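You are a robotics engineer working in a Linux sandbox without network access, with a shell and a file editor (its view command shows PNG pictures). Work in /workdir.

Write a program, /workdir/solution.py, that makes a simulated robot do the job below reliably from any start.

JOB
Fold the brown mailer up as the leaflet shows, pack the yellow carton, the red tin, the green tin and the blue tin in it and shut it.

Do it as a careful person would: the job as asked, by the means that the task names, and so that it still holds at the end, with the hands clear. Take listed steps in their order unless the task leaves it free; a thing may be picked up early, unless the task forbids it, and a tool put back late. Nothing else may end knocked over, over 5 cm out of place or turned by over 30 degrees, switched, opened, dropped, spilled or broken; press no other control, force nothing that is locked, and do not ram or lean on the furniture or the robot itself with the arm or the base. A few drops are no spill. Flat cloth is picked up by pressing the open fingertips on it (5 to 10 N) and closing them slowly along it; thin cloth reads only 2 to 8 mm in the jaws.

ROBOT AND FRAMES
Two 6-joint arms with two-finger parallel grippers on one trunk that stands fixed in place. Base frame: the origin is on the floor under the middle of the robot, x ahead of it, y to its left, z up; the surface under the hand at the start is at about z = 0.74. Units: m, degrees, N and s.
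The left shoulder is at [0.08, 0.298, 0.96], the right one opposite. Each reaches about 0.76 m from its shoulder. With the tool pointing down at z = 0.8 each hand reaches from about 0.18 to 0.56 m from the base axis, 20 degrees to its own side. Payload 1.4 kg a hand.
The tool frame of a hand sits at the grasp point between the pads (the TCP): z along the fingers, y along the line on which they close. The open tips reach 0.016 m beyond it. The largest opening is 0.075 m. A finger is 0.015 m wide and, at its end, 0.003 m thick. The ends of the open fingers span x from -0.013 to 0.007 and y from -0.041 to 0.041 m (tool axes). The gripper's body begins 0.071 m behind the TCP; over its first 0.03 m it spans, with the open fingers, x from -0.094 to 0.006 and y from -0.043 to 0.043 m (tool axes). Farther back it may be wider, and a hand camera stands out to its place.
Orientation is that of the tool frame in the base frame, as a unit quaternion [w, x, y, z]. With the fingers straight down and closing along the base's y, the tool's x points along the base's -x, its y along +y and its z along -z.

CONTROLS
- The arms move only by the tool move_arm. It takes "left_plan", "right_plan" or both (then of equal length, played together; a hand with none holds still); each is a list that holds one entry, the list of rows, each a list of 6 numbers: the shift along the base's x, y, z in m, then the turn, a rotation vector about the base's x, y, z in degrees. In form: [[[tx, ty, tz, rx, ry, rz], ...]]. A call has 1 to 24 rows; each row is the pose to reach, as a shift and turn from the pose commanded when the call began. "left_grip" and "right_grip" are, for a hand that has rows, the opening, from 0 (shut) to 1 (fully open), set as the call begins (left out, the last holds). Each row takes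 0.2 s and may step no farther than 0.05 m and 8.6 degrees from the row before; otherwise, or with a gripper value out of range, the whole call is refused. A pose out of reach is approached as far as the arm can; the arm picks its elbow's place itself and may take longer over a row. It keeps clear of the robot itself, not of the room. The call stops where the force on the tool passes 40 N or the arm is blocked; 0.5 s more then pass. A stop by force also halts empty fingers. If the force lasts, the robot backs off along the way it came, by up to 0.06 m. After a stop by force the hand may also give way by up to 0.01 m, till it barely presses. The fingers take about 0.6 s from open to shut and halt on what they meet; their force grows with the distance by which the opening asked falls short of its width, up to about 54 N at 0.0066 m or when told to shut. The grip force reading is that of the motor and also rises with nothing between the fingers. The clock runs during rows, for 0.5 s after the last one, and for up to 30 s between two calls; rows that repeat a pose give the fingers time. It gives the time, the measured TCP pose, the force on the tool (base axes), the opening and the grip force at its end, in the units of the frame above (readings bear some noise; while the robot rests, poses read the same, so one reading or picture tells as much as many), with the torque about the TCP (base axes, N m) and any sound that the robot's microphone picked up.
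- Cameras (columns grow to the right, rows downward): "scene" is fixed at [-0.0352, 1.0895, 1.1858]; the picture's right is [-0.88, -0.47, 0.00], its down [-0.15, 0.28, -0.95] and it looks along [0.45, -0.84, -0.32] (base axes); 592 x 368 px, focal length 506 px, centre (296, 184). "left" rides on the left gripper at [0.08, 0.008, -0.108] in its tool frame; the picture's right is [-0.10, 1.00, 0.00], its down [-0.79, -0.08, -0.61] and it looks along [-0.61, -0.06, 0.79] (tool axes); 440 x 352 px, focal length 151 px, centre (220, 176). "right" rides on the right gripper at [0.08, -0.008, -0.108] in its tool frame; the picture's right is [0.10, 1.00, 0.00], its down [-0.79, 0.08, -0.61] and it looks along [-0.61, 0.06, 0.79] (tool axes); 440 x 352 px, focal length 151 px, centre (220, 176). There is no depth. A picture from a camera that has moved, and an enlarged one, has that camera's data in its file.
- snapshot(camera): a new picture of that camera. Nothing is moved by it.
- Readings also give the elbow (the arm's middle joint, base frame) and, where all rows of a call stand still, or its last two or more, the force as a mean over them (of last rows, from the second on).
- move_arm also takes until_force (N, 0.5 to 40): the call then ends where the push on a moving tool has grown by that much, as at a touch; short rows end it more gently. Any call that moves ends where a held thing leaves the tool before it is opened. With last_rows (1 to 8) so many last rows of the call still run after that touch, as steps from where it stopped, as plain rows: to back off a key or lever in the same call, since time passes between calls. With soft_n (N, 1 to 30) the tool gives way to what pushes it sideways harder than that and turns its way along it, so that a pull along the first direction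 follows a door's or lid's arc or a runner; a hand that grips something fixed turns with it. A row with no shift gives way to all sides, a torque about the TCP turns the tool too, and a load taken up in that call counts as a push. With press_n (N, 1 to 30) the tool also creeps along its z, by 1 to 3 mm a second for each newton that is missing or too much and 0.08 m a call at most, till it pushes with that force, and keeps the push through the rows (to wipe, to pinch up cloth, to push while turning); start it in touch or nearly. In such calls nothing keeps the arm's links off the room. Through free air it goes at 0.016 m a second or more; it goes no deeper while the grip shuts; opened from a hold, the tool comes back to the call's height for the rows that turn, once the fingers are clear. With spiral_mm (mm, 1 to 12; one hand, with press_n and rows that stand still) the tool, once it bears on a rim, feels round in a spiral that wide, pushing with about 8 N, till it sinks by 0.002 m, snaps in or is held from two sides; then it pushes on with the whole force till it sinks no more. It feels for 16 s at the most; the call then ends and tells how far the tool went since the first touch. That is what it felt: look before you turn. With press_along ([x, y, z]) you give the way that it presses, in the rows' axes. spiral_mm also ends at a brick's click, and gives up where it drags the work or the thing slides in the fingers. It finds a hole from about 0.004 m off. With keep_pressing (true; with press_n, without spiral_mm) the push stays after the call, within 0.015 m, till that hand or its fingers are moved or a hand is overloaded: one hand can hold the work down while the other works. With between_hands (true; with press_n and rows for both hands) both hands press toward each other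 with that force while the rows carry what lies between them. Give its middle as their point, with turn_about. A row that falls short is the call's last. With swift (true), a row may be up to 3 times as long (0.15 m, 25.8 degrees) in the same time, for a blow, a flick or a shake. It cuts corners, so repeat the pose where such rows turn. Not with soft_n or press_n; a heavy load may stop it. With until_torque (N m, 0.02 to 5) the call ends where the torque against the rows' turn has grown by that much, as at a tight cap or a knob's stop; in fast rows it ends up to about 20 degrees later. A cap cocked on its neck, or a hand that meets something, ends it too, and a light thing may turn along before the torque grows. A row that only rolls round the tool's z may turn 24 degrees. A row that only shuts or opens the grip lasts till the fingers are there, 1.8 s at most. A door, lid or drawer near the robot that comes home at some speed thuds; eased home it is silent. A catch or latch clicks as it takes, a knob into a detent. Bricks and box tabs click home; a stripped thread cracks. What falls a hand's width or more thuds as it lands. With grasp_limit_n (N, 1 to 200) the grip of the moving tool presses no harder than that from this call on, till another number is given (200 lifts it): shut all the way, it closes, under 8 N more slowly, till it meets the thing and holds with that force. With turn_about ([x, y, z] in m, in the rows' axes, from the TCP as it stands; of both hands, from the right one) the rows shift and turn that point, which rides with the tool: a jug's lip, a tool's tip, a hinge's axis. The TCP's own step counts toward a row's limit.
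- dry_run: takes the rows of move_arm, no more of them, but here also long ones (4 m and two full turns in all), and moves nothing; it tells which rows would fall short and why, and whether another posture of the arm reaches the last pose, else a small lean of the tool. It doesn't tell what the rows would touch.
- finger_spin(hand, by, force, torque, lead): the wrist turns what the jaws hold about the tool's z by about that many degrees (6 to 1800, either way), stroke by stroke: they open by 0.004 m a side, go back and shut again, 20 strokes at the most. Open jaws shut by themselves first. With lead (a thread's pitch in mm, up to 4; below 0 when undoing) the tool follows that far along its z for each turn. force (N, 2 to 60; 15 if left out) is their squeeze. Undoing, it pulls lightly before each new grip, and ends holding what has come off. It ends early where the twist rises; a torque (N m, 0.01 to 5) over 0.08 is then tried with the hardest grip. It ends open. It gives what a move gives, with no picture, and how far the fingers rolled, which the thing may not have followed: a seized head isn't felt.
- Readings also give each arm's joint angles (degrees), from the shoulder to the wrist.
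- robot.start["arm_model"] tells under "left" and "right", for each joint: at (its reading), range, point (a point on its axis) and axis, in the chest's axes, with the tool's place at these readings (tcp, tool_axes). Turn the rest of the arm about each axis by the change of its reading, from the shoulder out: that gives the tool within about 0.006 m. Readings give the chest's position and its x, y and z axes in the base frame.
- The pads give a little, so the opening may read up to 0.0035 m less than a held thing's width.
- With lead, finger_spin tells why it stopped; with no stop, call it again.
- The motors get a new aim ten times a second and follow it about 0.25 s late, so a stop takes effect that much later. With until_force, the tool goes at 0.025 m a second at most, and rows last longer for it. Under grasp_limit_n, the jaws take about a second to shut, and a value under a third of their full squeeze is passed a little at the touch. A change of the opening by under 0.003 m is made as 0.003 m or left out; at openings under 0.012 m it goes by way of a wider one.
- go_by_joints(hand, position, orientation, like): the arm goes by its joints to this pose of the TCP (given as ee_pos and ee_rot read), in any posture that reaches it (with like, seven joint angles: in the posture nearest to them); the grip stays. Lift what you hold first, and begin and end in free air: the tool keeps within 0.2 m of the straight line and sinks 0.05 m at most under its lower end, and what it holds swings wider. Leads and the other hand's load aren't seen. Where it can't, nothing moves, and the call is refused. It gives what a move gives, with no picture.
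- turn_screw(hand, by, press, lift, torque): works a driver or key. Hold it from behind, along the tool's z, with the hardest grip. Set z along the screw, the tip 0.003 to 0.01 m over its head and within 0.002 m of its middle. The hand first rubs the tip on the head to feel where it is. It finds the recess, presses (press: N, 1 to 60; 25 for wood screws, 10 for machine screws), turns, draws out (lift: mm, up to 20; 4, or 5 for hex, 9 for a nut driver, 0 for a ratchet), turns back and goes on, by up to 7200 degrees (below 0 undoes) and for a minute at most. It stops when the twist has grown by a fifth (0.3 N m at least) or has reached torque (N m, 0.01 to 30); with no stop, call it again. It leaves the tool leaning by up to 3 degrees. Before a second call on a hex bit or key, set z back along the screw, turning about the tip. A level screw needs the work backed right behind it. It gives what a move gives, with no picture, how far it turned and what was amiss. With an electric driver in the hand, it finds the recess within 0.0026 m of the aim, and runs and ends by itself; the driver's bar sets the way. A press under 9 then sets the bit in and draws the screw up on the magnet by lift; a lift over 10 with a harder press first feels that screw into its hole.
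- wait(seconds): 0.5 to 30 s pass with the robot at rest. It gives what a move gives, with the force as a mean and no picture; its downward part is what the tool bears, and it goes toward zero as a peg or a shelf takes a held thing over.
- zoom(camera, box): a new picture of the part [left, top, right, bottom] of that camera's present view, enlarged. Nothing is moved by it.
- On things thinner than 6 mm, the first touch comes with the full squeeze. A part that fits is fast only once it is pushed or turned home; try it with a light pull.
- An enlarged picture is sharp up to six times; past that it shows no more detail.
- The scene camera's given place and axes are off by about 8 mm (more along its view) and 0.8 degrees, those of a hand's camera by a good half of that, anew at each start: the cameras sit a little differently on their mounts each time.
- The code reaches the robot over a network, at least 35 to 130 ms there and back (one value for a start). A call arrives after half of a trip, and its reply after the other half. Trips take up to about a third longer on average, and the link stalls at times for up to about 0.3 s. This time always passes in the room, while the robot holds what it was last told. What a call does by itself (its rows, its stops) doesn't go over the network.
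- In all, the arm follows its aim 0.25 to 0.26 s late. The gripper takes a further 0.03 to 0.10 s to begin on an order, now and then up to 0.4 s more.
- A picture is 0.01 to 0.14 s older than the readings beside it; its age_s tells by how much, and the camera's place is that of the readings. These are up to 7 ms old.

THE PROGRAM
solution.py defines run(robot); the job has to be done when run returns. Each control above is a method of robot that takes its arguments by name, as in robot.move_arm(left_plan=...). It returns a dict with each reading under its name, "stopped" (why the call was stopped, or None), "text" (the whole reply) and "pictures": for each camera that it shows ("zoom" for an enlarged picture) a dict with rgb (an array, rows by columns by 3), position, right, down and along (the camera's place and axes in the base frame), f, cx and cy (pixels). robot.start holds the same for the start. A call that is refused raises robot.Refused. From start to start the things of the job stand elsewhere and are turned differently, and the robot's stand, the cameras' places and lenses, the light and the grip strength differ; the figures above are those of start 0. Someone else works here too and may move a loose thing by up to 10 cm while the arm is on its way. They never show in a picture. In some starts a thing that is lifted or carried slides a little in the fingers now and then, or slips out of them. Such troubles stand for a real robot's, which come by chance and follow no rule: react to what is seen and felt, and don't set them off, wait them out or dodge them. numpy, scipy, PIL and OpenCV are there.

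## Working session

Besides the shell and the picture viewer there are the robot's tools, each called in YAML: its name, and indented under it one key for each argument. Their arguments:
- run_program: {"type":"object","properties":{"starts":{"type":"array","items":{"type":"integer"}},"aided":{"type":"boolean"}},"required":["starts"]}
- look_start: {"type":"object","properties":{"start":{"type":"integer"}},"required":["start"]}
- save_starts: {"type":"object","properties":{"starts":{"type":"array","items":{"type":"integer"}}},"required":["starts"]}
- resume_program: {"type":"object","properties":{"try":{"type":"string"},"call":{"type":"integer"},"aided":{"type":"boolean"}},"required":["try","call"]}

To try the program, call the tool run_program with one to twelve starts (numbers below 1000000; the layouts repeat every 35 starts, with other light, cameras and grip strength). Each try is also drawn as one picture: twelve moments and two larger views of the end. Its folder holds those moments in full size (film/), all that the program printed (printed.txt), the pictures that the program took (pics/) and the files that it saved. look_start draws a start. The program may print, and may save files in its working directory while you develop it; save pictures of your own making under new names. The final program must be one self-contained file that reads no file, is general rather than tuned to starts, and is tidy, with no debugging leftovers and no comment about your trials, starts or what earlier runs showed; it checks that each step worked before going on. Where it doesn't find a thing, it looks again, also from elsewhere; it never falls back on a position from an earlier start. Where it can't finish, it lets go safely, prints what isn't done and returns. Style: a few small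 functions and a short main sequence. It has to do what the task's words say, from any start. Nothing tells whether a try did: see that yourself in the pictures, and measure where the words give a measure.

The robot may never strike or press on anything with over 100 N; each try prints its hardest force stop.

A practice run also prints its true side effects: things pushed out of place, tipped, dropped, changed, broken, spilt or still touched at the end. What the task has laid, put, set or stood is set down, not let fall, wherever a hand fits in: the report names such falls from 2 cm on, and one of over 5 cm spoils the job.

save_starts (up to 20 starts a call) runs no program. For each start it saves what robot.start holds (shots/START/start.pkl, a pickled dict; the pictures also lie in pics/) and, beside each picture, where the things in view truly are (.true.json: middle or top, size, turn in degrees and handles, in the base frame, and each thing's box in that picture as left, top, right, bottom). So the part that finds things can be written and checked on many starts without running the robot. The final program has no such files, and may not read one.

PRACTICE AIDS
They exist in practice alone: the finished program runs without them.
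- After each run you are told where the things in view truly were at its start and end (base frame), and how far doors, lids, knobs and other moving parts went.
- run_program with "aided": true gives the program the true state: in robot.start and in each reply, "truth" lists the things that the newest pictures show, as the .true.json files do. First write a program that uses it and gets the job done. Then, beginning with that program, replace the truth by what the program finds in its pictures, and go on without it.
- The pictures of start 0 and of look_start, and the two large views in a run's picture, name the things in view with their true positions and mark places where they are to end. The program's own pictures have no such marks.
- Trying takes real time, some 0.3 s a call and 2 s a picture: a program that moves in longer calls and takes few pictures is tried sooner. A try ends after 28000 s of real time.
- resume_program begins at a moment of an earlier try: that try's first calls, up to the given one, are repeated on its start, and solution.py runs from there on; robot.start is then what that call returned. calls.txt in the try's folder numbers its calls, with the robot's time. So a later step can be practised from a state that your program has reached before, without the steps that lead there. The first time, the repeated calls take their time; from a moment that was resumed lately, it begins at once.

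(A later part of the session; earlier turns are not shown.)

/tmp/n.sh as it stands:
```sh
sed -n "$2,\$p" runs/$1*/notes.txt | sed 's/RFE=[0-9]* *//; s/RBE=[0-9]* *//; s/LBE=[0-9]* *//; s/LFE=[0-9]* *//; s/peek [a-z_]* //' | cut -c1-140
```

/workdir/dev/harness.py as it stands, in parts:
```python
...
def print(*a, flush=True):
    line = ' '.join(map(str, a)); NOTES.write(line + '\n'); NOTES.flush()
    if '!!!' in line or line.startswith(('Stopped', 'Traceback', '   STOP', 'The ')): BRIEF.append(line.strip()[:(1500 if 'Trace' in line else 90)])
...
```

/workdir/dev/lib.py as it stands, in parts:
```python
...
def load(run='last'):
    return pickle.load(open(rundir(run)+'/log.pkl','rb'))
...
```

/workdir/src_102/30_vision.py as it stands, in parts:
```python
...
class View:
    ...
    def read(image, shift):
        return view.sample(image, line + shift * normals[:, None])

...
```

```bash
cd /workdir; cat > dev/tend.py <<'E'
exec(open('/workdir/dev/lib.py').read())
import re
N={'front wall':'front','back wall':'back','left outer wall':'LO','left wall top':'LT','left inner wall':'LI','right outer wall':'RO','right wall top':'RT','right inner wall':'RI','lid':'lid'}
for d in sorted(glob.glob('/workdir/runs/101_*')):
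    log=pickle.load(open(d+'/log.pkl','rb')); a={}
    for e in log:
        if 'pic' in e:
            for t in e['r'].get('truth') or []:
                if 'now' in t and t['name'][13:] in N: a[N[t['name'][13:]]]=t['now']
    print(d.split('/')[-1],' '.join(f'{k}={a[k]:.0f}' for k in N.values()))
E
python3 dev/tend.py; for s in 105 43 44 45 46 47; do grep "press_down<roll" runs/101_start$s/trace.txt | awk 'NR%4==0' | sed 's/lead\[.*\]//' | cut -c1-100; echo; done
```

```text
101_start105 front=90 back=91 LO=90 LT=92 LI=88 RO=90 RT=93 RI=87 lid=4
101_start43 front=90 back=90 LO=90 LT=92 LI=88 RO=90 RT=92 RI=87 lid=2
101_start44 front=89 back=90 LO=90 LT=93 LI=87 RO=90 RT=92 RI=87 lid=1
101_start45 front=89 back=90 LO=90 LT=91 LI=88 RO=90 RT=91 RI=89 lid=91
101_start46 front=89 back=90 LO=90 LT=92 LI=88 RO=90 RT=92 RI=87 lid=91
101_start47 front=90 back=90 LO=90 LT=92 LI=87 RO=90 RT=93 RI=86 lid=4
101_start48 front=89 back=91 LO=90 LT=91 LI=88 RO=90 RT=92 RI=87 lid=91
101_start49 front=89 back=91 LO=90 LT=92 LI=88 RO=90 RT=93 RI=87 lid=91
101_start50 front=90 back=90 LO=90 LT=91 LI=89 RO=90 RT=93 RI=87 lid=91
101_start52 front=90 back=91 LO=90 LT=90 LI=90 RO=90 RT=93 RI=87 lid=4
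101_start53 front=90 back=90 LO=90 LT=86 LI=93 RO=90 RT=92 RI=87 lid=2
101_start54 front=89 back=90 LO=90 LT=91 LI=88 RO=90 RT=93 RI=87 lid=91
723 l n2 tip[-26.9  99.   65.7] miss[-1.9  0.9 -3.5] F[ 3.2 -1.  18.1] gap 0.0  press_down<roll_side
731 l n2 tip[-27.6  98.4  62.9] miss[-2.4  3.3 -2.9] F[-2.7  0.7 20.1] gap 0.0  press_down<roll_side
881 r n2 tip[-27.8 -97.8  66.5] miss[-2.7  0.2 -2.9] F[-0.1  0.2 20.5] gap 0.0  press_down<roll_side
889 r n2 tip[-29.4 -96.7  63.1] miss[-4.3 -1.6 -3.1] F[ 0.5 -0.1 23.8] gap 0.0  press_down<roll_side

739 l n2 tip[-26.8  99.8  64.9] miss[-1.6  1.7 -3.6] F[ 0.9  0.3 22.5] gap 0.0  press_down<roll_side
749 l n2 tip[-27.9  96.2  63.3] miss[-2.8  1.1 -3.3] F[-1.   0.6 18.9] gap 0.0  press_down<roll_side
891 r n2 tip[-29.5 -99.4  65.3] miss[-4.4 -1.4 -3.3] F[ 1.1  0.4 20.7] gap 0.0  press_down<roll_side
898 r n2 tip[-31.6 -96.7  64.1] miss[-6.5 -1.6 -3.7] F[-0.2 -0.8 23.2] gap 0.0  press_down<roll_side

826 l n2 tip[-26.8  97.4  65.7] miss[-1.8 -0.7 -3.3] F[-0.2  1.7 23.2] gap 0.0  press_down<roll_side
836 l n2 tip[-28.6  95.1  53. ] miss[ -3.4   0.1 -11.7] F[ 1.  -1.4  3.5] gap 0.0  press_down<roll_s
982 r n2 tip[-17.4 -98.4  65.8] miss[-4.7 -0.3 -3.1] F[ 0.1 -0.3 23. ] gap 0.0  press_down<roll_side
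990 r n2 tip[-16.7 -96.3  65.2] miss[-4.  -1.3 -3.1] F[-0.6 -0.4 24.1] gap 0.0  press_down<roll_side

769 l n2 tip[-25.8  98.6  63.4] miss[-0.7  0.6 -4.2] F[ 1.9 -2.  18.2] gap 0.0  press_down<roll_side
778 l n2 tip[-29.   98.9  63.1] miss[-3.6  3.6 -3.7] F[-0.2 -0.4 20.5] gap 0.0  press_down<roll_side
937 r n2 tip[-16.1 -98.7  67.2] miss[-3.5 -0.6 -1.8] F[-1.6 -1.  19.1] gap 0.0  press_down<roll_side
945 r n2 tip[-15.  -95.2  65.5] miss[-2.5 -0.1 -3.2] F[ 2.3  0.  22.4] gap 0.0  press_down<roll_side

728 l n2 tip[-26.2  98.8  64.9] miss[-1.2  0.8 -3. ] F[-1.3  1.8 19.6] gap 0.0  press_down<roll_side
735 l n2 tip[-27.5  96.5  62.8] miss[-2.5  1.3 -3.9] F[-1.1  2.1 19.5] gap 0.0  press_down<roll_side
890 r n2 tip[-28.3 -99.4  66.4] miss[-3.1 -1.5 -2.2] F[ 1.4 -0.2 21.3] gap 0.0  press_down<roll_side
899 r n2 tip[-26.5 -95.7  65.6] miss[-1.4 -0.8 -2.6] F[-2.6 -0.4 23.4] gap 0.0  press_down<roll_side

737 l n2 tip[-27.4  99.3  64.5] miss[-2.2  1.3 -3.8] F[ 0.7 -0.8 21.6] gap 0.0  press_down<roll_side
747 l n2 tip[-28.3  98.4  65.1] miss[-3.1  3.3 -2.9] F[ 1.9 -1.6 16.9] gap 0.0  press_down<roll_side
900 r n2 tip[-29.  -98.8  65.9] miss[-3.8 -0.6 -3. ] F[ 0.9  0.6 20.7] gap 0.0  press_down<roll_side
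910 r n2 tip[-30.6 -97.   64.1] miss[-5.4 -1.8 -2.5] F[-1.6 -0.7 18.1] gap 0.0  press_down<roll_side
```

```bash
cd /workdir; sh /tmp/n.sh 103_start26 1 | grep -n "==\|!!!\|inspect\|learnt\|eye" | cut -c1-150 | head -120
```

```text
1:   eye left 25 None
2:   eye left 28 [-7.   1.   6.5]
3:   eye left 31 [-7.1  1.   6.5]
4:   eye right 53 None
5:   eye right 56 [-2.1  2.1  5.7]
6:   eye right 59 [-2.1  2.1  5.8]
7:   learnt 18 61 [287.1  -0.5 -39.9] 
10:== 62 calibrated leaflet [527.6 102.6  -2. ] table [ 85. 745.]  (real 65, waited 47)
12:   [74] inspect<find_things [286.8  -1.8 -39.6] err [-12.2  -9.8  -2.6] n825 s0.003 
13:== 74 bring [ 390. -140.  -42.]  (real 74, waited 51)
14:== 74 move yellow carton [ 397.6 -336.2  125.4] -> [ 380. -520.    0.]  (real 74, waited 51)
18:== 95 move blue tin [ 190.5 -325.8    2.4] -> [ 260. -520.    0.]  (real 92, waited 69)
22:   [123] inspect<bring [286.6  -1.8 -39.6] err [-12.4  -9.8  -2.6] n847 s0.003 
24:   [157] inspect<bring [ 345.5 -127.4  -44. ] err [-17.5 -12.4  -2. ] n927 s0.003 
26:   [189] inspect<bring [ 384.8 -138.9  -43.8] err [-17.2 -12.9  -1.8] n916 s0.002 
27:== 189 pry up the right wing right 8  (real 176, waited 145)
29:   [217] inspect<do [ 383.9 -139.4  -44.1] err [-18.1 -13.4  -2.1] n957 s0.003 RW=12(14)
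30:== 217 pry up the front right 11  (real 200, waited 167)
32:   [242] inspect<do [ 378.  -139.4  -43.9] err [-17.  -14.4  -1.9] n923 s0.002 front=5 RW=12(14)
33:   !!! NOT DONE pry up the front 242
34:   !!! attempt failed pry up the front 217 242 True [ 390. -140.  -42.] [ 378.  -139.4  -43.9]
35:== 242 pry up the front right 9  (real 224, waited 189)
37:   [267] inspect<do [ 378.9 -141.3  -44. ] err [-17.1 -14.3  -2. ] n869 s0.002 front=16(20) RW=12(14)
38:== 267 fold up the front wall left 6/10  (real 250, waited 211)
40:   [303] inspect<do [ 380.9 -142.6  -44.9] err [-16.1 -14.6  -1.9] n1040 s0.002 front=88(90) -22(-22) -23(-22) RW=12(14)
41:== 303 lift the lid right 7/6  (real 303, waited 262)
43:   [334] inspect<do [ 389.1 -141.8  -41. ] err [-16.9 -13.8  -2. ] n784 s0.002 back=49 lid=2(1) RW=25(28)
44:== 334 fold up the back wall right 12/5  (real 348, waited 305)
46:   [371] inspect<do [ 385.3 -137.6  -42.1] err [-16.7 -13.6  -2.1] n798 s0.002 back=88(89) -16 LW=-0(0) -16(-16) RW=22(22)
47:== 371 straighten the right wing right 12/5  (real 398, waited 352)
49:   [404] inspect<do [ 387.4 -140.1  -42. ] err [-16.6 -14.1  -2. ] n806 s0.001 lid=5(1) LW=-0(0) RW=-2(-2)
50:== 404 bring [ 390. -110.    1.]  (real 475, waited 383)
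52:   [435] inspect<bring [ 384.3 -113.1   -4.5] err [-16.7 -14.1  -2.5] n814 s0.002 
54:   [468] inspect<bring [ 392.  -109.9   -0.2] err [-16.  -13.9  -2.2] n731 s0.002 
55:== 468 pry up the left inner right 7  (real 542, waited 442)
57:   [494] inspect<do [ 391.6 -108.8   -0.2] err [-16.4 -12.8  -2.2] n708 s0.002 LW=1(0) LI=13(14) RW=-2(-2)
58:== 494 pry up the right inner right 7  (real 570, waited 468)
60:   [520] inspect<do [ 391.5 -110.8   -0.2] err [-16.5 -13.8  -2.2] n736 s0.003 LW=-0(0) RW=-2(-2) RI=20(19)
67:== 520 bring [ 390. -190.    1.]  (real 632, waited 491)
69:   [552] inspect<bring [ 393.2 -180.     0.3] err [-19.8 -13.   -1.7] n726 s0.003 
70:== 552 turn in the left back ear left -5/10  (real 673, waited 526)
72:   [588] inspect<do [ 392.2 -179.6    0. ] err [-19.8 -13.6  -2. ] n750 s0.003 back=77 (88) LW=0(0) RW=-2(-2)
73:== 588 turn in the left front ear left 10/6  (real 719, waited 565)
75:   [622] inspect<do [ 392.2 -180.2   -0.1] err [-18.8 -14.2  -2.1] n765 s0.003 front=79 (90) LW=-1(0) RW=-3(-2)
76:== 622 turn in the right back ear right 1/8  (real 765, waited 606)
78:   [656] inspect<do [ 393.1 -181.    -0.2] err [-19.9 -13.   -2.2] n784 s0.004 back=77 LW=-0(0) RW=-2(-2)
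79:== 656 turn in the right front ear right 10/4  (real 804, waited 640)
81:   [689] inspect<do [ 394.7 -182.6   -0.3] err [-19.3 -13.6  -2.3] n715 s0.002 front=81 LW=-0(0) (92) RW=-2(-2)
82:== 689 draw the end walls upright right 12  (real 846, waited 678)
84:   [713] inspect<do [ 395.4 -184.    -0.2] err [-19.6 -15.   -2.2] n846 s0.003 front=88 back=83 LW=-1(0) RW=-2(-2)
85:== 713 raise the left side left 2/2  (real 885, waited 706)
100:   [763] inspect<do [ 397.3 -183.7   -1.2] err [-18.7 -13.7  -2.2] n785 s0.003 (90) LW=0(0) LO=50(51) LT=6(1) LI=19(20) RW=-2(-2)
101:   !!! NOT DONE raise the left side 763
102:   !!! attempt failed raise the left side 713 763 True [ 390. -190.    1.] [ 397.3 -183.7   -1.2]
103:== 763 draw the end walls upright right 12  (real 935, waited 754)
105:   [784] inspect<do [ 397.7 -182.2   -2.6] err [-19.3 -14.2  -2.6] n774 s0.003 front=86 back=83 (90) LW=-1(0) LT=9(1) LI=17(20) RW=-3(-2)
106:== 784 raise the left side left 3/1  (real 970, waited 779)
121:   [834] inspect<do [ 396.2 -184.4   -2.6] err [-18.8 -15.4  -2.6] n661 s0.003 LW=-0(0) LO=50(52) LT=39(50) LI=31(21) RW=-1(-2)
122:== 834 roll over the left side left -1/5  (real 1019, waited 825)
141:   [908] inspect<do [ 383.9 -187.4   -2.9] err [-19.1 -14.4  -1.9] n779 s0.003 front=86 back=87 (90) LW=0(0) LO=86 LT=81(90) LI=90 (91) RW=-
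142:== 908 turn in the right back ear right 7/-3  (real 1076, waited 877)
144:   [939] inspect<do [ 384.2 -186.6   -3.1] err [-19.8 -13.6  -2.1] n801 s0.003 LW=-2(0) (93) RW=-4(-2)
145:== 939 turn in the right front ear right 9/4  (real 1111, waited 909)
147:   [969] inspect<do [ 384.9 -186.5   -3. ] err [-19.1 -12.5  -2. ] n791 s0.002 LW=-1(0) RW=-3(-2)
148:== 969 raise the right side right -4/-0  (real 1146, waited 939)
163:   [1019] inspect<do [ 384.  -182.7   -2.5] err [-19.  -12.7  -2.5] n805 s0.003 LW=-2(0) RW=-4(-2) RO=-2 RT=-5(-2) RI=21(14)
164:   !!! NOT DONE raise the right side 1019
165:   !!! attempt failed raise the right side 969 1019 True [ 390. -190.    1.] [ 384.  -182.7   -2.5]
166:== 1019 turn in the right back ear right 8/3  (real 1192, waited 981)
168:   [1046] inspect<do [ 384.4 -182.8   -2.6] err [-19.6 -12.8  -2.6] n800 s0.002 LW=-1(0) (91) (93) RW=-4(-2) RT=-5(-1) RI=20(14)
169:== 1046 turn in the right front ear right 9/4  (real 1222, waited 1009)
171:   [1076] inspect<do [ 383.8 -183.7   -2.6] err [-19.2 -13.7  -2.6] n799 s0.002 LW=-1(0) RW=-4(-2) RT=-5(-1) RI=19(14)
172:== 1076 raise the right side right -5/-2  (real 1253, waited 1036)
188:   [1129] inspect<do [ 384.7 -177.3   -1.9] err [-19.3 -13.3  -1.9] n786 s0.003 LW=-2(0) RW=-4(-2) RO=-2 RT=-6 RI=24(14)
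189:   !!! NOT DONE raise the right side 1129
190:   !!! attempt failed raise the right side 1076 1129 True [ 390. -190.    1.] [ 384.7 -177.3   -1.9]
191:== 1129 turn in the right back ear right 7/2  (real 1293, waited 1074)
193:   [1158] inspect<do [ 384.3 -178.2   -2. ] err [-19.7 -13.2  -2. ] n788 s0.003 LW=-1(0) (91) (93) RW=-3(-2) RT=-7(-1) RI=21(14)
194:== 1158 turn in the right front ear right 9/4  (real 1325, waited 1103)
196:   [1191] inspect<do [ 383.1 -176.6   -1.9] err [-18.9 -12.6  -1.9] n814 s0.003 LW=-0(0) RW=-3(-2) RI=19(14)
197:== 1191 bring [390. -70.   1.]  (real 1358, waited 1129)
200:   [1214] inspect<bring [385.4 -76.5   0.5] err [-15.6 -14.5  -2.5] n860 s0.004 (91) RT=-9(-1) RI=19(14)
201:== 1214 raise the right side right 2/-0  (real 1382, waited 1147)
216:   [1265] inspect<do [385.2 -74.4   0.3] err [-15.8 -13.4  -2.7] n816 s0.003 LW=-0(0) RW=-3(-2) RO=48 RT=45(50) RI=25(20)
217:== 1265 roll over the right side right -1/4  (real 1422, waited 1185)
238:   [1341] inspect<do [385.  -76.5   0.5] err [-15.  -14.5  -2.5] n915 s0.002 LW=-0(0) (90) (90) RW=-3(-2) RO=92(90) RT=81(94) RI=90(86)
239:== end 1341 real 1490 waited 1250 cpu 226
```

```bash
cd /workdir; cat src/60_calibrate.py; grep -A2 learnt runs/103_start26/notes.txt
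```

```text
# ---------------------------------------------------------------- learning where the hands truly are

FINGERTIPS = np.array([[0.005, 0.0394, 0.0155], [0.005, -0.0394, 0.0155]])
ERROR_SIZES = np.array([2, 2, 2, 3, 3, 3, 8, 8, 8, 1, 1, 1, 8, 8, 8, 0.5, 0.5, 0.5])
WIDE_REACHES = (25, 25, 16, 8, 8, 6, 4, 3, 3)


def viewpoints(cell, arm):
    """Postures from which the hand's camera sees much of the flat blank."""
    draw = cell.random.uniform
    tools = np.array([cell.mailer.place @ pose([draw(-0.08, 0.15), draw(-0.08, 0.18) * arm.side, draw(0.1, 0.19)],
                                               rot(Y, draw(-30, 25)) @ rot(X, draw(-45, 15) * arm.side)
                                               @ rot(Z, draw(-100, 100)) @ DOWN) for _ in range(1500)])
    joints = arm.joints_for(tools)
    local = inv(tools @ arm.eye) @ cell.mailer.place @ np.c_[EDGE_POINT[~EDGE_CREASE], np.ones((~EDGE_CREASE).sum())].T
    seen = ((np.abs(local[:, 0]) < 1.3 * local[:, 2]) & (local[:, 1] > -local[:, 2]) & (local[:, 1] < 0)).mean(1)
    joints = joints[(joint_room(joints) > 8) & (joints[:, 2] > 40) & (seen > 0.4)][:200]
    return joints[cell.gaps(arm, joints) > 0.05]


def tour(arm, joints, count):
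    """Some of these postures, as unlike each other as may be, in a short order."""
    if not len(joints):
        raise Failed(f'the {arm.name} hand has no room to look at the mailer')
    chosen = [joints[np.linalg.norm(joints - arm.q, axis=1).argmin()]]
    while len(chosen) < count:
        chosen.append(joints[np.linalg.norm((joints[:, None] - chosen) * [2, 1, 1, 1, 1.5, 0.6], axis=2).min(1).argmax()])
    ordered = [chosen.pop(0)]
    while chosen:
        ordered.append(chosen.pop(int(np.abs(np.array(chosen) - ordered[-1]).max(1).argmin())))
    return ordered


def fit_arms(cell, sightings):
    """Fit both arms' errors and the blank's place to sightings (arm, joints, camera pose on the blank)."""
    arms, guess = list(cell.arms.values()), cell.mailer.place

    def place(x):
        return shifted(guess, np.r_[x[:2] / 1000, 0, 0, 0, x[2]])

    def misses(x):
        errors = dict(zip(arms, x[3:].reshape(2, -1)))
        rows = [offset(arm.tool_at(q, errors[arm]), place(x) @ camera @ inv(arm.eye)) * np.repeat([1000, 7], 3)
                for arm, q, camera in sightings]
        return np.r_[np.ravel(rows), x[:3] / 30, x[3:] / np.tile(ERROR_SIZES, 2)]

    fit = least_squares(misses, np.r_[0, 0, 0, arms[0].errors, arms[1].errors], loss='soft_l1', f_scale=2, max_nfev=12)
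    for arm, errors in zip(arms, fit.x[3:].reshape(2, -1)):
        arm.errors = errors
    cell.mailer = Mailer(place(fit.x))


def fingertip_in(view, expected):
    """The pixel of the grey fingertip that points up against the brown card near the expected pixel."""
    brown = view.rgb[..., 0] - view.rgb[..., 2]
    finger = (view.warmth > -0.1) & (brown < 0.3 * np.percentile(brown, 70)) & (view.rgb.mean(2) < 195)
    _, labels = cv2.connectedComponents(cv2.morphologyEx(finger.astype(np.uint8), cv2.MORPH_OPEN, np.ones((5, 5))))
    bottom = labels[-2][labels[-2] > 0]
    if not len(bottom):
        return None
    rows, columns = np.nonzero(labels == np.bincount(bottom).argmax())
    top, middle = rows.min(), int(columns[rows <= rows.min() + 4].mean())
    if np.hypot(middle - expected[0], top - expected[1]) > 100 or top < 12 or not 20 < middle < brown.shape[1] - 20:
        return None
    patch = brown[top - 10:top + 12, middle - 16:middle + 17]
    card, grey = np.median(patch[:5]), np.median(patch[-5:, 14:19])
    if card < grey + 35:
        return None
    cover = np.clip((card - patch) / (card - grey) * 1.6 - 0.3, 0, 1)
    depth = cover.sum(0).max()
    end = cover[len(cover) - int(depth):][:6].sum(0)
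    return np.array([middle - 16 + end @ np.arange(len(end)) / end.sum(), top + 11.2 - depth])


def eye_by_fingertips(cell, arm):
    """The camera's place on the hand, by where it sees the open fingertips against the card, or None."""
    rays = []
    for tip in FINGERTIPS:
        local = apply(inv(arm.mount), tip)
        u, v = 151 * local[:2] / local[2] + [220, 176]
        view = cell.view(arm, [u - 40, v - 32, u + 40, v + 32])
        view.camera = arm.mount
        pixel = fingertip_in(view, view.project(tip))
        if pixel is None:
            return None
        rays.append(unit(view.rays(pixel)))
    aside = [np.eye(3) - np.outer(ray, ray) for ray in rays]
    return np.linalg.solve(sum(aside), sum(a @ tip for a, tip in zip(aside, FINGERTIPS)))


def find_fingertips(cell, arm):
    """Correct the camera's place on the hand, once two looks at the fingertips agree. Tells whether they did."""
    around, eyes = np.vstack([FINGERTIPS + 0.015 * way for way in (X, -X, Y, -Y)]), []
    joints = viewpoints(cell, arm)
    bare = [np.isinf(cell.mailer.hits(apply(tool, arm.eye[:3, 3]), apply(tool, around)).min(1)).sum() for tool in arm.tool_at(joints)]
    for q in joints[np.lexsort([np.abs(joints - arm.q).max(1), bare])[:10]]:
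        cell.travel(arm, arm.tool_at(q), FULL_GAP)
        eye = eye_by_fingertips(cell, arm)
        if eye is not None:
            alike = [other for other in eyes if np.linalg.norm(other - eye) < 0.0012]
            if alike:
                arm.eye = pose(np.mean(alike + [eye], 0), arm.mount[:3, :3])
                return True
            eyes.append(eye)
    return False


def learn_arms(cell):
    """Look at the flat blank from many postures, and so learn the errors of both arms. Returns the views, or none if that failed."""
    sightings, views = [], []
    for arm in cell.arms.values():
        for q in tour(arm, viewpoints(cell, arm), 9):
            cell.travel(arm, arm.tool_at(q), FULL_GAP)
            view = cell.view(arm, doubt=(15, 4))
            rough = find_blank([view], angle(*cell.mailer.place[[1, 0], 0]) + np.arange(-10, 11, 2))[0]
            if fit_mailer([view], rough, slide=(0.01, 0.01)).agree > 100:
                sightings.append((arm, arm.q, inv(rough.place) @ view.camera))
                views.append(view)
                fit_arms(cell, sightings)
        learnt = sum(sighting[0] is arm for sighting in sightings) >= 5 and find_fingertips(cell, arm)
        cell.park(arm)
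        if not learnt:
            return []
    for view, (*_, camera) in zip(views, sightings):
        view.camera = cell.mailer.place @ camera
    return views


def survey(cell, pictures):
    """Find the blank, the table and the leaflet roughly in a picture of each camera, and learn the cameras' tints."""
    views = {name: View(picture, Tint()) for name, picture in pictures.items()}
    blank = find_blank(views.values())[0]
    cell.tints = {name: Tint(view, blank) for name, view in views.items()}
    views = [View(picture, cell.tints[name], doubt=(8, 0.8) if name == 'scene' else (15, 4)) for name, picture in pictures.items()]
    blank, share = find_blank(views)
    if share < 0.3:
        raise Failed('the flat mailer is nowhere to be seen')
    cell.mailer = fit_mailer(views, blank, slide=(10, 3), reaches=WIDE_REACHES)
    cell.table, cell.leaflet = find_room(views, cell.mailer)


def calibrate(cell):
    """Find the blank, and learn from it the errors of the arms and of the scene camera, provided it lay still."""
    survey(cell, {name: cell.robot.start['pictures'][name] for name in ('scene', *SIDE)})
    for arm in cell.arms.values():
        cell.park(arm)
    for _ in range(4):
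        cell.scene = View(cell.robot.snapshot(camera='scene')['pictures']['scene'], cell.tints['scene'], doubt=(8, 0.8))
        views = learn_arms(cell)
        fit_mailer([cell.scene], cell.mailer, slide=(0.01, 0.01), reaches=WIDE_REACHES)
        now = [cell.scene_view()]
        if views and within(fit_mailer(now, match_silhouette(now, cell.mailer, {})).place, cell.mailer.place, 0.006, 2):
            cell.table, cell.leaflet = find_room(views + [cell.scene] * 3, cell.mailer)
            return
        cell.mailer = find_blank([cell.view(arm) for arm in cell.arms.values()])[0]
    raise Failed('the hands could not be found in their own pictures')
   learnt 18 61 [287.1  -0.5 -39.9] 
     [ 2.   0.1  0.8 -2.1 -0.2 -2.1 -5.   1.4 -0.2  0.4 -0.9 -0.5 -6.3  0.4  6.1 -0.5 -0.5  0.1] [-7.1  1.   6.5] 
     [-1.5 -0.3  0.   7.4  0.3 -0.   5.  -1.4 -7.6  0.4  0.1 -0.4 -0.9  2.1  5.3  0.5  0.2 -0. ] [-2.1  2.1  5.8]
```

```bash
cd /workdir; grep "raise_side" runs/103_start26/trace.txt | awk '($1>985 && $1<1000) || ($1>1095 && $1<1106) || ($1>1228 && $1<1244) || ($1>728&&$1<742)' | cut -c1-150; sh /tmp/n.sh 103_start26 85 | head -16;  sh /tmp/n.sh 103_start26 148 | head -16; for s in 105 43 44 45 46 47 48 49 50 52 53 54; do grep " raise_side<do<" runs/101_start$s/trace.txt | awk 'NR%2==1' | cut -c1-75; done
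```

```text
729 l n5 tip[-26.3 203.2  27.8] miss[-1.2 -0.7 -0.9] F[ 0.4  1.1 -3.5] gap 0.0 lead[ 0.1  0.   0.1 -0.7 -0.4  0.1] shove<raise_side<do
731 l n4 tip[-25.6 193.4  47.7] miss[-0.5  1.3 -1.4] F[ 1.4  1.3 -4.7] gap 0.0 lead[ 0.1 -0.3  0.  -0.2  0.2  0.6] shove<raise_side<do
733 l n5 tip[-26.  175.1  69.4] miss[-1.  -0.2 -0.9] F[ 0.1  0.8 -3.5] gap 0.0 lead[ 0.1 -0.3  0.2 -1.  -0.2  1.2] shove<raise_side<do
735 l n6 tip[-23.6 149.1  95.6] miss[ 1.5 -0.6  0.1] F[ 0.3  1.7 -2.5] gap 0.0 lead[ 0.1 -0.3 -0.5  0.3  0.1  0.7] shove<raise_side<do
737 l n7 tip[-25.6 112.2 114.6] miss[-0.7 -0.5  3.1] F[-2.8  3.2  0.5] gap 0.0 lead[ 0.1 -0.5  0.2 -0.3  0.1  0.4] shove<raise_side<do
739 l n14 tip[-26.1 175.1  38.8] miss[-1.2 -0.6 -0.9] F[-4.6  0.6  2.4] gap 0.0 lead[ 0.1  0.  -0.1 -0.1  0.2  0.3] shove<raise_side<do
741 l n7 tip[-24.8 146.   69.1] miss[ 0.3  0.7 -2.3] F[ 0.3  1.4 -2.7] gap 0.0 lead[-0.2  0.2 -0.4  0.1 -0.5 -0.3] shove<raise_side<do
986 r n5 tip[ -24.4 -205.6   26.5] miss[ 0.5 -1.7 -2. ] F[ 2.5 -4.1 -3.1] gap 0.0 lead[-0.1  0.   0.2 -0.8 -0.1 -0.1] shove<raise_side<do
988 r n4 tip[ -26.3 -192.    48.7] miss[-1.3  0.1 -0.5] F[ 3.6 -3.9 -3.1] gap 0.0 lead[ 0.1 -0.4  0.6 -0.7 -0.1 -0. ] shove<raise_side<do
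990 r n5 tip[ -24.9 -174.7   70.6] miss[-0.   0.6  0.3] F[ 3.5 -3.6 -3. ] gap 0.0 lead[ 0.2 -0.4  0.3 -0.6 -0.1  0.2] shove<raise_side<do
992 r n6 tip[ -24.3 -149.6   96.1] miss[ 0.8 -0.1  0.4] F[ 3.3 -4.  -1.1] gap 0.0 lead[ 0.3 -0.1 -0.2 -0.2  0.3  0.3] shove<raise_side<do
994 r n7 tip[ -24.1 -110.6  111.8] miss[1.  2.  0.4] F[ 3.8 -2.4  0. ] gap 0.0 lead[ 0.3 -0.5  0.4 -0.8  0.4  0.6] shove<raise_side<do
996 r n14 tip[ -24.8 -178.8   39.4] miss[-0.  -3.1 -0.2] F[-3.1  3.9  1.1] gap 0.0 lead[-0.  -0.3  0.2 -0.4  0.6 -0.1] shove<raise_side<do
998 r n7 tip[ -25.4 -143.7   72.2] miss[-0.2  1.3  0.4] F[ 2.2 -2.3 -2. ] gap 0.0 lead[ 0.1  0.2  0.1  0.2 -0.3 -0.7] shove<raise_side<do
1097 r n4 tip[ -23.  -193.    46.3] miss[ 1.9 -1.  -2.8] F[ 3.5 -3.4 -2.8] gap 0.0 lead[ 0.2 -0.3  0.3 -0.8 -0.2  0.2] shove<raise_side<do
1099 r n5 tip[ -26.2 -173.6   71.3] miss[-1.1  1.8  1. ] F[ 0.3 -0.5 -2. ] gap 0.0 lead[ 0.1 -0.5  0.5 -0.2 -0.2  0. ] shove<raise_side<do
1101 r n6 tip[ -22.9 -150.8   98.2] miss[ 1.9 -1.4  2.5] F[ 4.5 -4.9 -2.4] gap 0.0 lead[ 0.1 -0.5  0.2 -0.5  0.2  0.2] shove<raise_side<do
1103 r n7 tip[ -24.1 -111.6  111.3] miss[ 1.   0.9 -0.3] F[ 3.5 -3.4 -1.2] gap 0.0 lead[ 0.2 -0.4  0.6 -0.8  0.4  0.2] shove<raise_side<do
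1105 r n14 tip[ -25.2 -176.6   39.3] miss[-0.3 -0.9 -0.3] F[-2.2  2.5  1.5] gap 0.0 lead[ 0.1 -0.5  0.5 -0.5  0.5  0.2] shove<raise_side<do
1229 r n2 tip[ -24.8 -244.8   13.2] miss[ 0.2  0.4 -0.2] F[ 0.3 -1.   1.9] gap 0.0 lead[ 0.3  0.1  0.2 -0.5 -0.1  0.2] settle<approach<raise_side
1230 r n7 tip[ -26.7 -224.2    3.9] miss[-1.7  1.  -1.5] F[ 2.7 -2.9 -2.6] gap 0.0 lead[ 0.3  0.1  0.2 -0.5 -0.1  0.2] raise_side<do<attempt
1231 r n5 tip[ -26.5 -203.9   26.6] miss[-1.3  0.1 -1.8] F[ 3.1 -3.5 -2.3] gap 0.0 lead[ 0.3  0.1  0.2 -0.5 -0.1  0.2] shove<raise_side<do
1233 r n4 tip[ -25.4 -192.7   46.5] miss[-0.4 -0.7 -2.7] F[ 3.3 -3.2 -3.4] gap 0.0 lead[ 0.   0.1 -0.  -0.2 -0.8 -0. ] shove<raise_side<do
1235 r n5 tip[ -23.8 -176.    70.7] miss[ 1.1 -0.6  0.4] F[ 0.3 -1.9 -2.8] gap 0.0 lead[ 0.  -0.  -0.2  0.4 -1.2  0. ] shove<raise_side<do
1237 r n6 tip[ -25.4 -148.6   98.6] miss[-0.4  0.9  2.9] F[ 5.3 -3.9 -2.2] gap 0.0 lead[ 0.2 -0.3  0.2  0.1 -0.8  0.6] shove<raise_side<do
1239 r n7 tip[ -25.2 -110.9  112.7] miss[-0.2  1.8  1.2] F[ 3.6 -2.5 -0.5] gap 0.0 lead[ 0.4 -0.1  0.1 -0.3 -0.   0.4] shove<raise_side<do
1241 r n14 tip[ -24.5 -176.4   39.3] miss[ 0.5 -0.7 -0.5] F[-3.3  3.3  2.1] gap 0.0 lead[ 0.2  0.   0.1 -0.3  0.2 -0.3] shove<raise_side<do
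1243 r n7 tip[ -25.6 -144.8   70.8] miss[-0.5  0.4 -0.7] F[ 3.5 -2.5 -2.5] gap 0.0 lead[ 0.1  0.2  0.2 -0.2 -0.3 -0.1] shove<raise_side<do
== 713 raise the left side left 2/2  (real 885, waited 706)
   [718] approach<take [ 395.1 -179.7   -0.1] err [-19.9 -10.7  -2.1] n483 s0.004 front=87(90) (90) (92)
   [730] peek raise_side: [ 415. -169.    2.  741.    0.] LI=29 LT=5 front=90 back=83 LO=6 
   [732] peek raise_side: [ 415. -169.    2.  741.    0.] LI=30 LT=7 front=90 back=83 LO=15 
   [734] peek raise_side: [ 415. -169.    2.  741.    0.] LI=33 LT=8 front=90 back=83 LO=30 
   [736] peek raise_side: [ 415. -169.    2.  741.    0.] LI=32 LT=8 front=90 back=83 LO=49 
   [738] peek raise_side: [ 415. -169.    2.  741.    0.] LI=32 front=90 LT=8 back=83 LO=68
   [740] peek raise_side: [ 415. -169.    2.  741.    0.] LI=20 front=90 LO=32 back=83 
   [742] peek raise_side: [ 415. -169.    2.  741.    0.] LI=20 front=90 LO=54 back=83 
   [744] peek raise_side: [ 414. -169.    2.  741.    0.] LI=20 front=90 LO=76 back=83 
   [746] peek raise_side: [ 414. -169.    2.  741.    0.] LI=20 LT=2 front=90 LO=90 back=83 
   [748] peek raise_side: [ 414. -169.    2.  741.    0.] LT=7 LI=22 front=90 LO=90 back=83 
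   [750] peek raise_side: [ 414. -169.    2.  741.    0.] LT=2 LI=21 LO=90 front=90 back=83 
   [752] peek raise_side: [ 414. -169.    2.  741.    0.] LT=2 LI=21 LO=90 front=90 back=83 
   [754] peek raise_side: [ 414. -169.    2.  741.    0.] LT=3 LI=21 front=90 LO=91 back=83 
   [763] inspect<do [ 397.3 -183.7   -1.2] err [-18.7 -13.7  -2.2] n785 s0.003 (90) LW=0(0) LO=50(51) LT=6(1) LI=19(20) RW=-2(-2)
== 969 raise the right side right -4/-0  (real 1146, waited 939)
   [975] approach<take [ 384.7 -187.1   -3.1] err [-19.3 -13.1  -2.1] n584 s0.011 (92)
   [987] peek raise_side: [ 406. -176.   -1.  741.    0.] RI=14 LI=90 RT=-2 LO=90 front=88 LT=90 back=88
   [989] peek raise_side: [ 406. -176.   -1.  741.    0.] RI=14 LI=90 LO=90 RT=-2 front=88 LT=90 back=88
   [991] peek raise_side: [ 406. -176.   -1.  741.    0.] LI=90 LO=90 front=88 LT=90 RI=14 back=88 RT=-2
   [993] peek raise_side: [ 406. -176.   -1.  741.    0.] LI=90 LO=90 front=88 LT=90 back=88 RW=-2 RT=-2
   [995] peek raise_side: [ 406. -176.   -1.  741.    0.] LI=90 LO=90 front=88 LT=90 back=88 RW=-2 
   [997] peek raise_side: [ 406. -176.   -1.  741.    0.] RI=14 RT=-2 LI=90 LO=90 front=88 LT=90 back=88
   [999] peek raise_side: [ 406. -176.   -1.  741.    0.] LI=90 LO=90 front=88 LT=90 back=88 RT=-2
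   [1001] peek raise_side: [ 406. -176.   -1.  741.    0.] LI=90 LO=90 front=88 LT=90 back=88 
   [1003] peek raise_side: [ 406. -176.   -1.  741.    0.] LI=90 LO=90 front=88 LT=90 back=88 
   [1005] peek raise_side: [ 406. -176.   -1.  741.    0.] LI=90 LO=90 front=88 LT=90 back=88 
   [1007] peek raise_side: [ 406. -176.   -1.  741.    0.] LI=90 LO=90 front=88 LT=90 back=88 
   [1009] peek raise_side: [ 406. -176.   -1.  741.    0.] LI=90 LO=90 front=88 LT=90 back=88 
   [1011] peek raise_side: [ 406. -176.   -1.  741.    0.] LI=90 LO=90 front=88 LT=90 back=88
   [1019] inspect<do [ 384.  -182.7   -2.5] err [-19.  -12.7  -2.5] n805 s0.003 LW=-2(0) RW=-4(-2) RO=-2 RT=-5(-2) RI=21(14)
662 l n7 tip[-25.9 224.1   2.3] miss[-1.   0.4 -3.3] F[ 2.8  1.5 -2.6] gap 
816 r n7 tip[ -26.8 -224.5    5.7] miss[-1.7 -1.1  0.2] F[ 2.6 -5.8  0.1] g
680 l n7 tip[-26.1 224.5   4.2] miss[-1.   0.5 -1.2] F[ 3.3  2.3 -2.8] gap 
828 r n7 tip[ -25.5 -225.1    3.8] miss[-0.4 -0.  -1.7] F[ 3.1 -2.8 -2.5] g
768 l n7 tip[-24.5 227.6   3.7] miss[ 0.5  2.1 -1.8] F[ 2.4  0.9 -2.9] gap 
919 r n7 tip[ -24.  -227.9    5.8] miss[ 0.9 -2.9  0.4] F[ 2.7 -2.6 -3.4] g
707 l n7 tip[-24.6 224.7   5.8] miss[0.4 0.5 0.3] F[ 3.7  1.2 -3.6] gap 0.0
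869 r n7 tip[ -25.  -223.1    3.9] miss[ 0.  -0.1 -1.6] F[ 0.5 -1.9 -0.6] g
663 l n7 tip[-24.1 224.8   2.8] miss[ 0.9  0.8 -2.5] F[ 1.1  1.6 -1.8] gap 
823 r n7 tip[ -14.9 -229.4    3.8] miss[-2.  -4.4 -1.7] F[ 3.7 -7.4  1.2] g
677 l n7 tip[-25.  225.8   4.2] miss[ 0.   0.3 -1.1] F[ 4.2  1.8 -2.9] gap 
836 r n7 tip[ -26.6 -225.7    4.7] miss[-1.6 -0.6 -0.8] F[ 3.3 -1.8 -4.5] g
691 l n7 tip[-26.8 226.    3.1] miss[-1.8  0.6 -2.3] F[ 3.2  3.8 -2. ] gap 
853 r n7 tip[ -27.3 -224.     4.4] miss[-2.1  0.9 -1. ] F[ 3.1 -2.9 -3.7] g
784 l n7 tip[-23.9 225.8   5.2] miss[ 1.1  0.5 -0.3] F[ 3.7  0.8 -3.3] gap 
943 r n7 tip[ -27.  -228.3    3.9] miss[-1.9 -3.1 -1.5] F[ 3.2 -6.3  0.1] g
653 l n7 tip[-26.4 225.8   3.3] miss[-1.3  1.3 -2. ] F[ 3.4  1.7 -2.5] gap 
807 r n7 tip[ -25.8 -225.4    4.2] miss[-0.8 -0.5 -1.2] F[ 3.6 -3.5 -2.9] g
684 l n7 tip[-25.1 225.4   3. ] miss[-0.1  0.2 -2.4] F[ 3.2  1.4 -2.5] gap 
842 r n7 tip[ -24.1 -224.3    5.2] miss[ 1.  -1.  -0.3] F[ 2.3 -3.2 -3.1] g
676 l n7 tip[-24.8 226.9   3.6] miss[ 0.2  1.7 -1.8] F[ 3.2  2.4 -3. ] gap 
830 r n7 tip[ -27.2 -223.     5.8] miss[-2.2  0.5  0.3] F[ 1.  -1.6 -2. ] g
652 l n7 tip[-24.5 224.8   4.1] miss[ 0.4  0.6 -1.3] F[ 3.5  1.  -2.8] gap 
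802 r n7 tip[ -26.1 -224.4    4. ] miss[-1.  -0.4 -1.4] F[ 3.6 -3.4 -3.5] g
```

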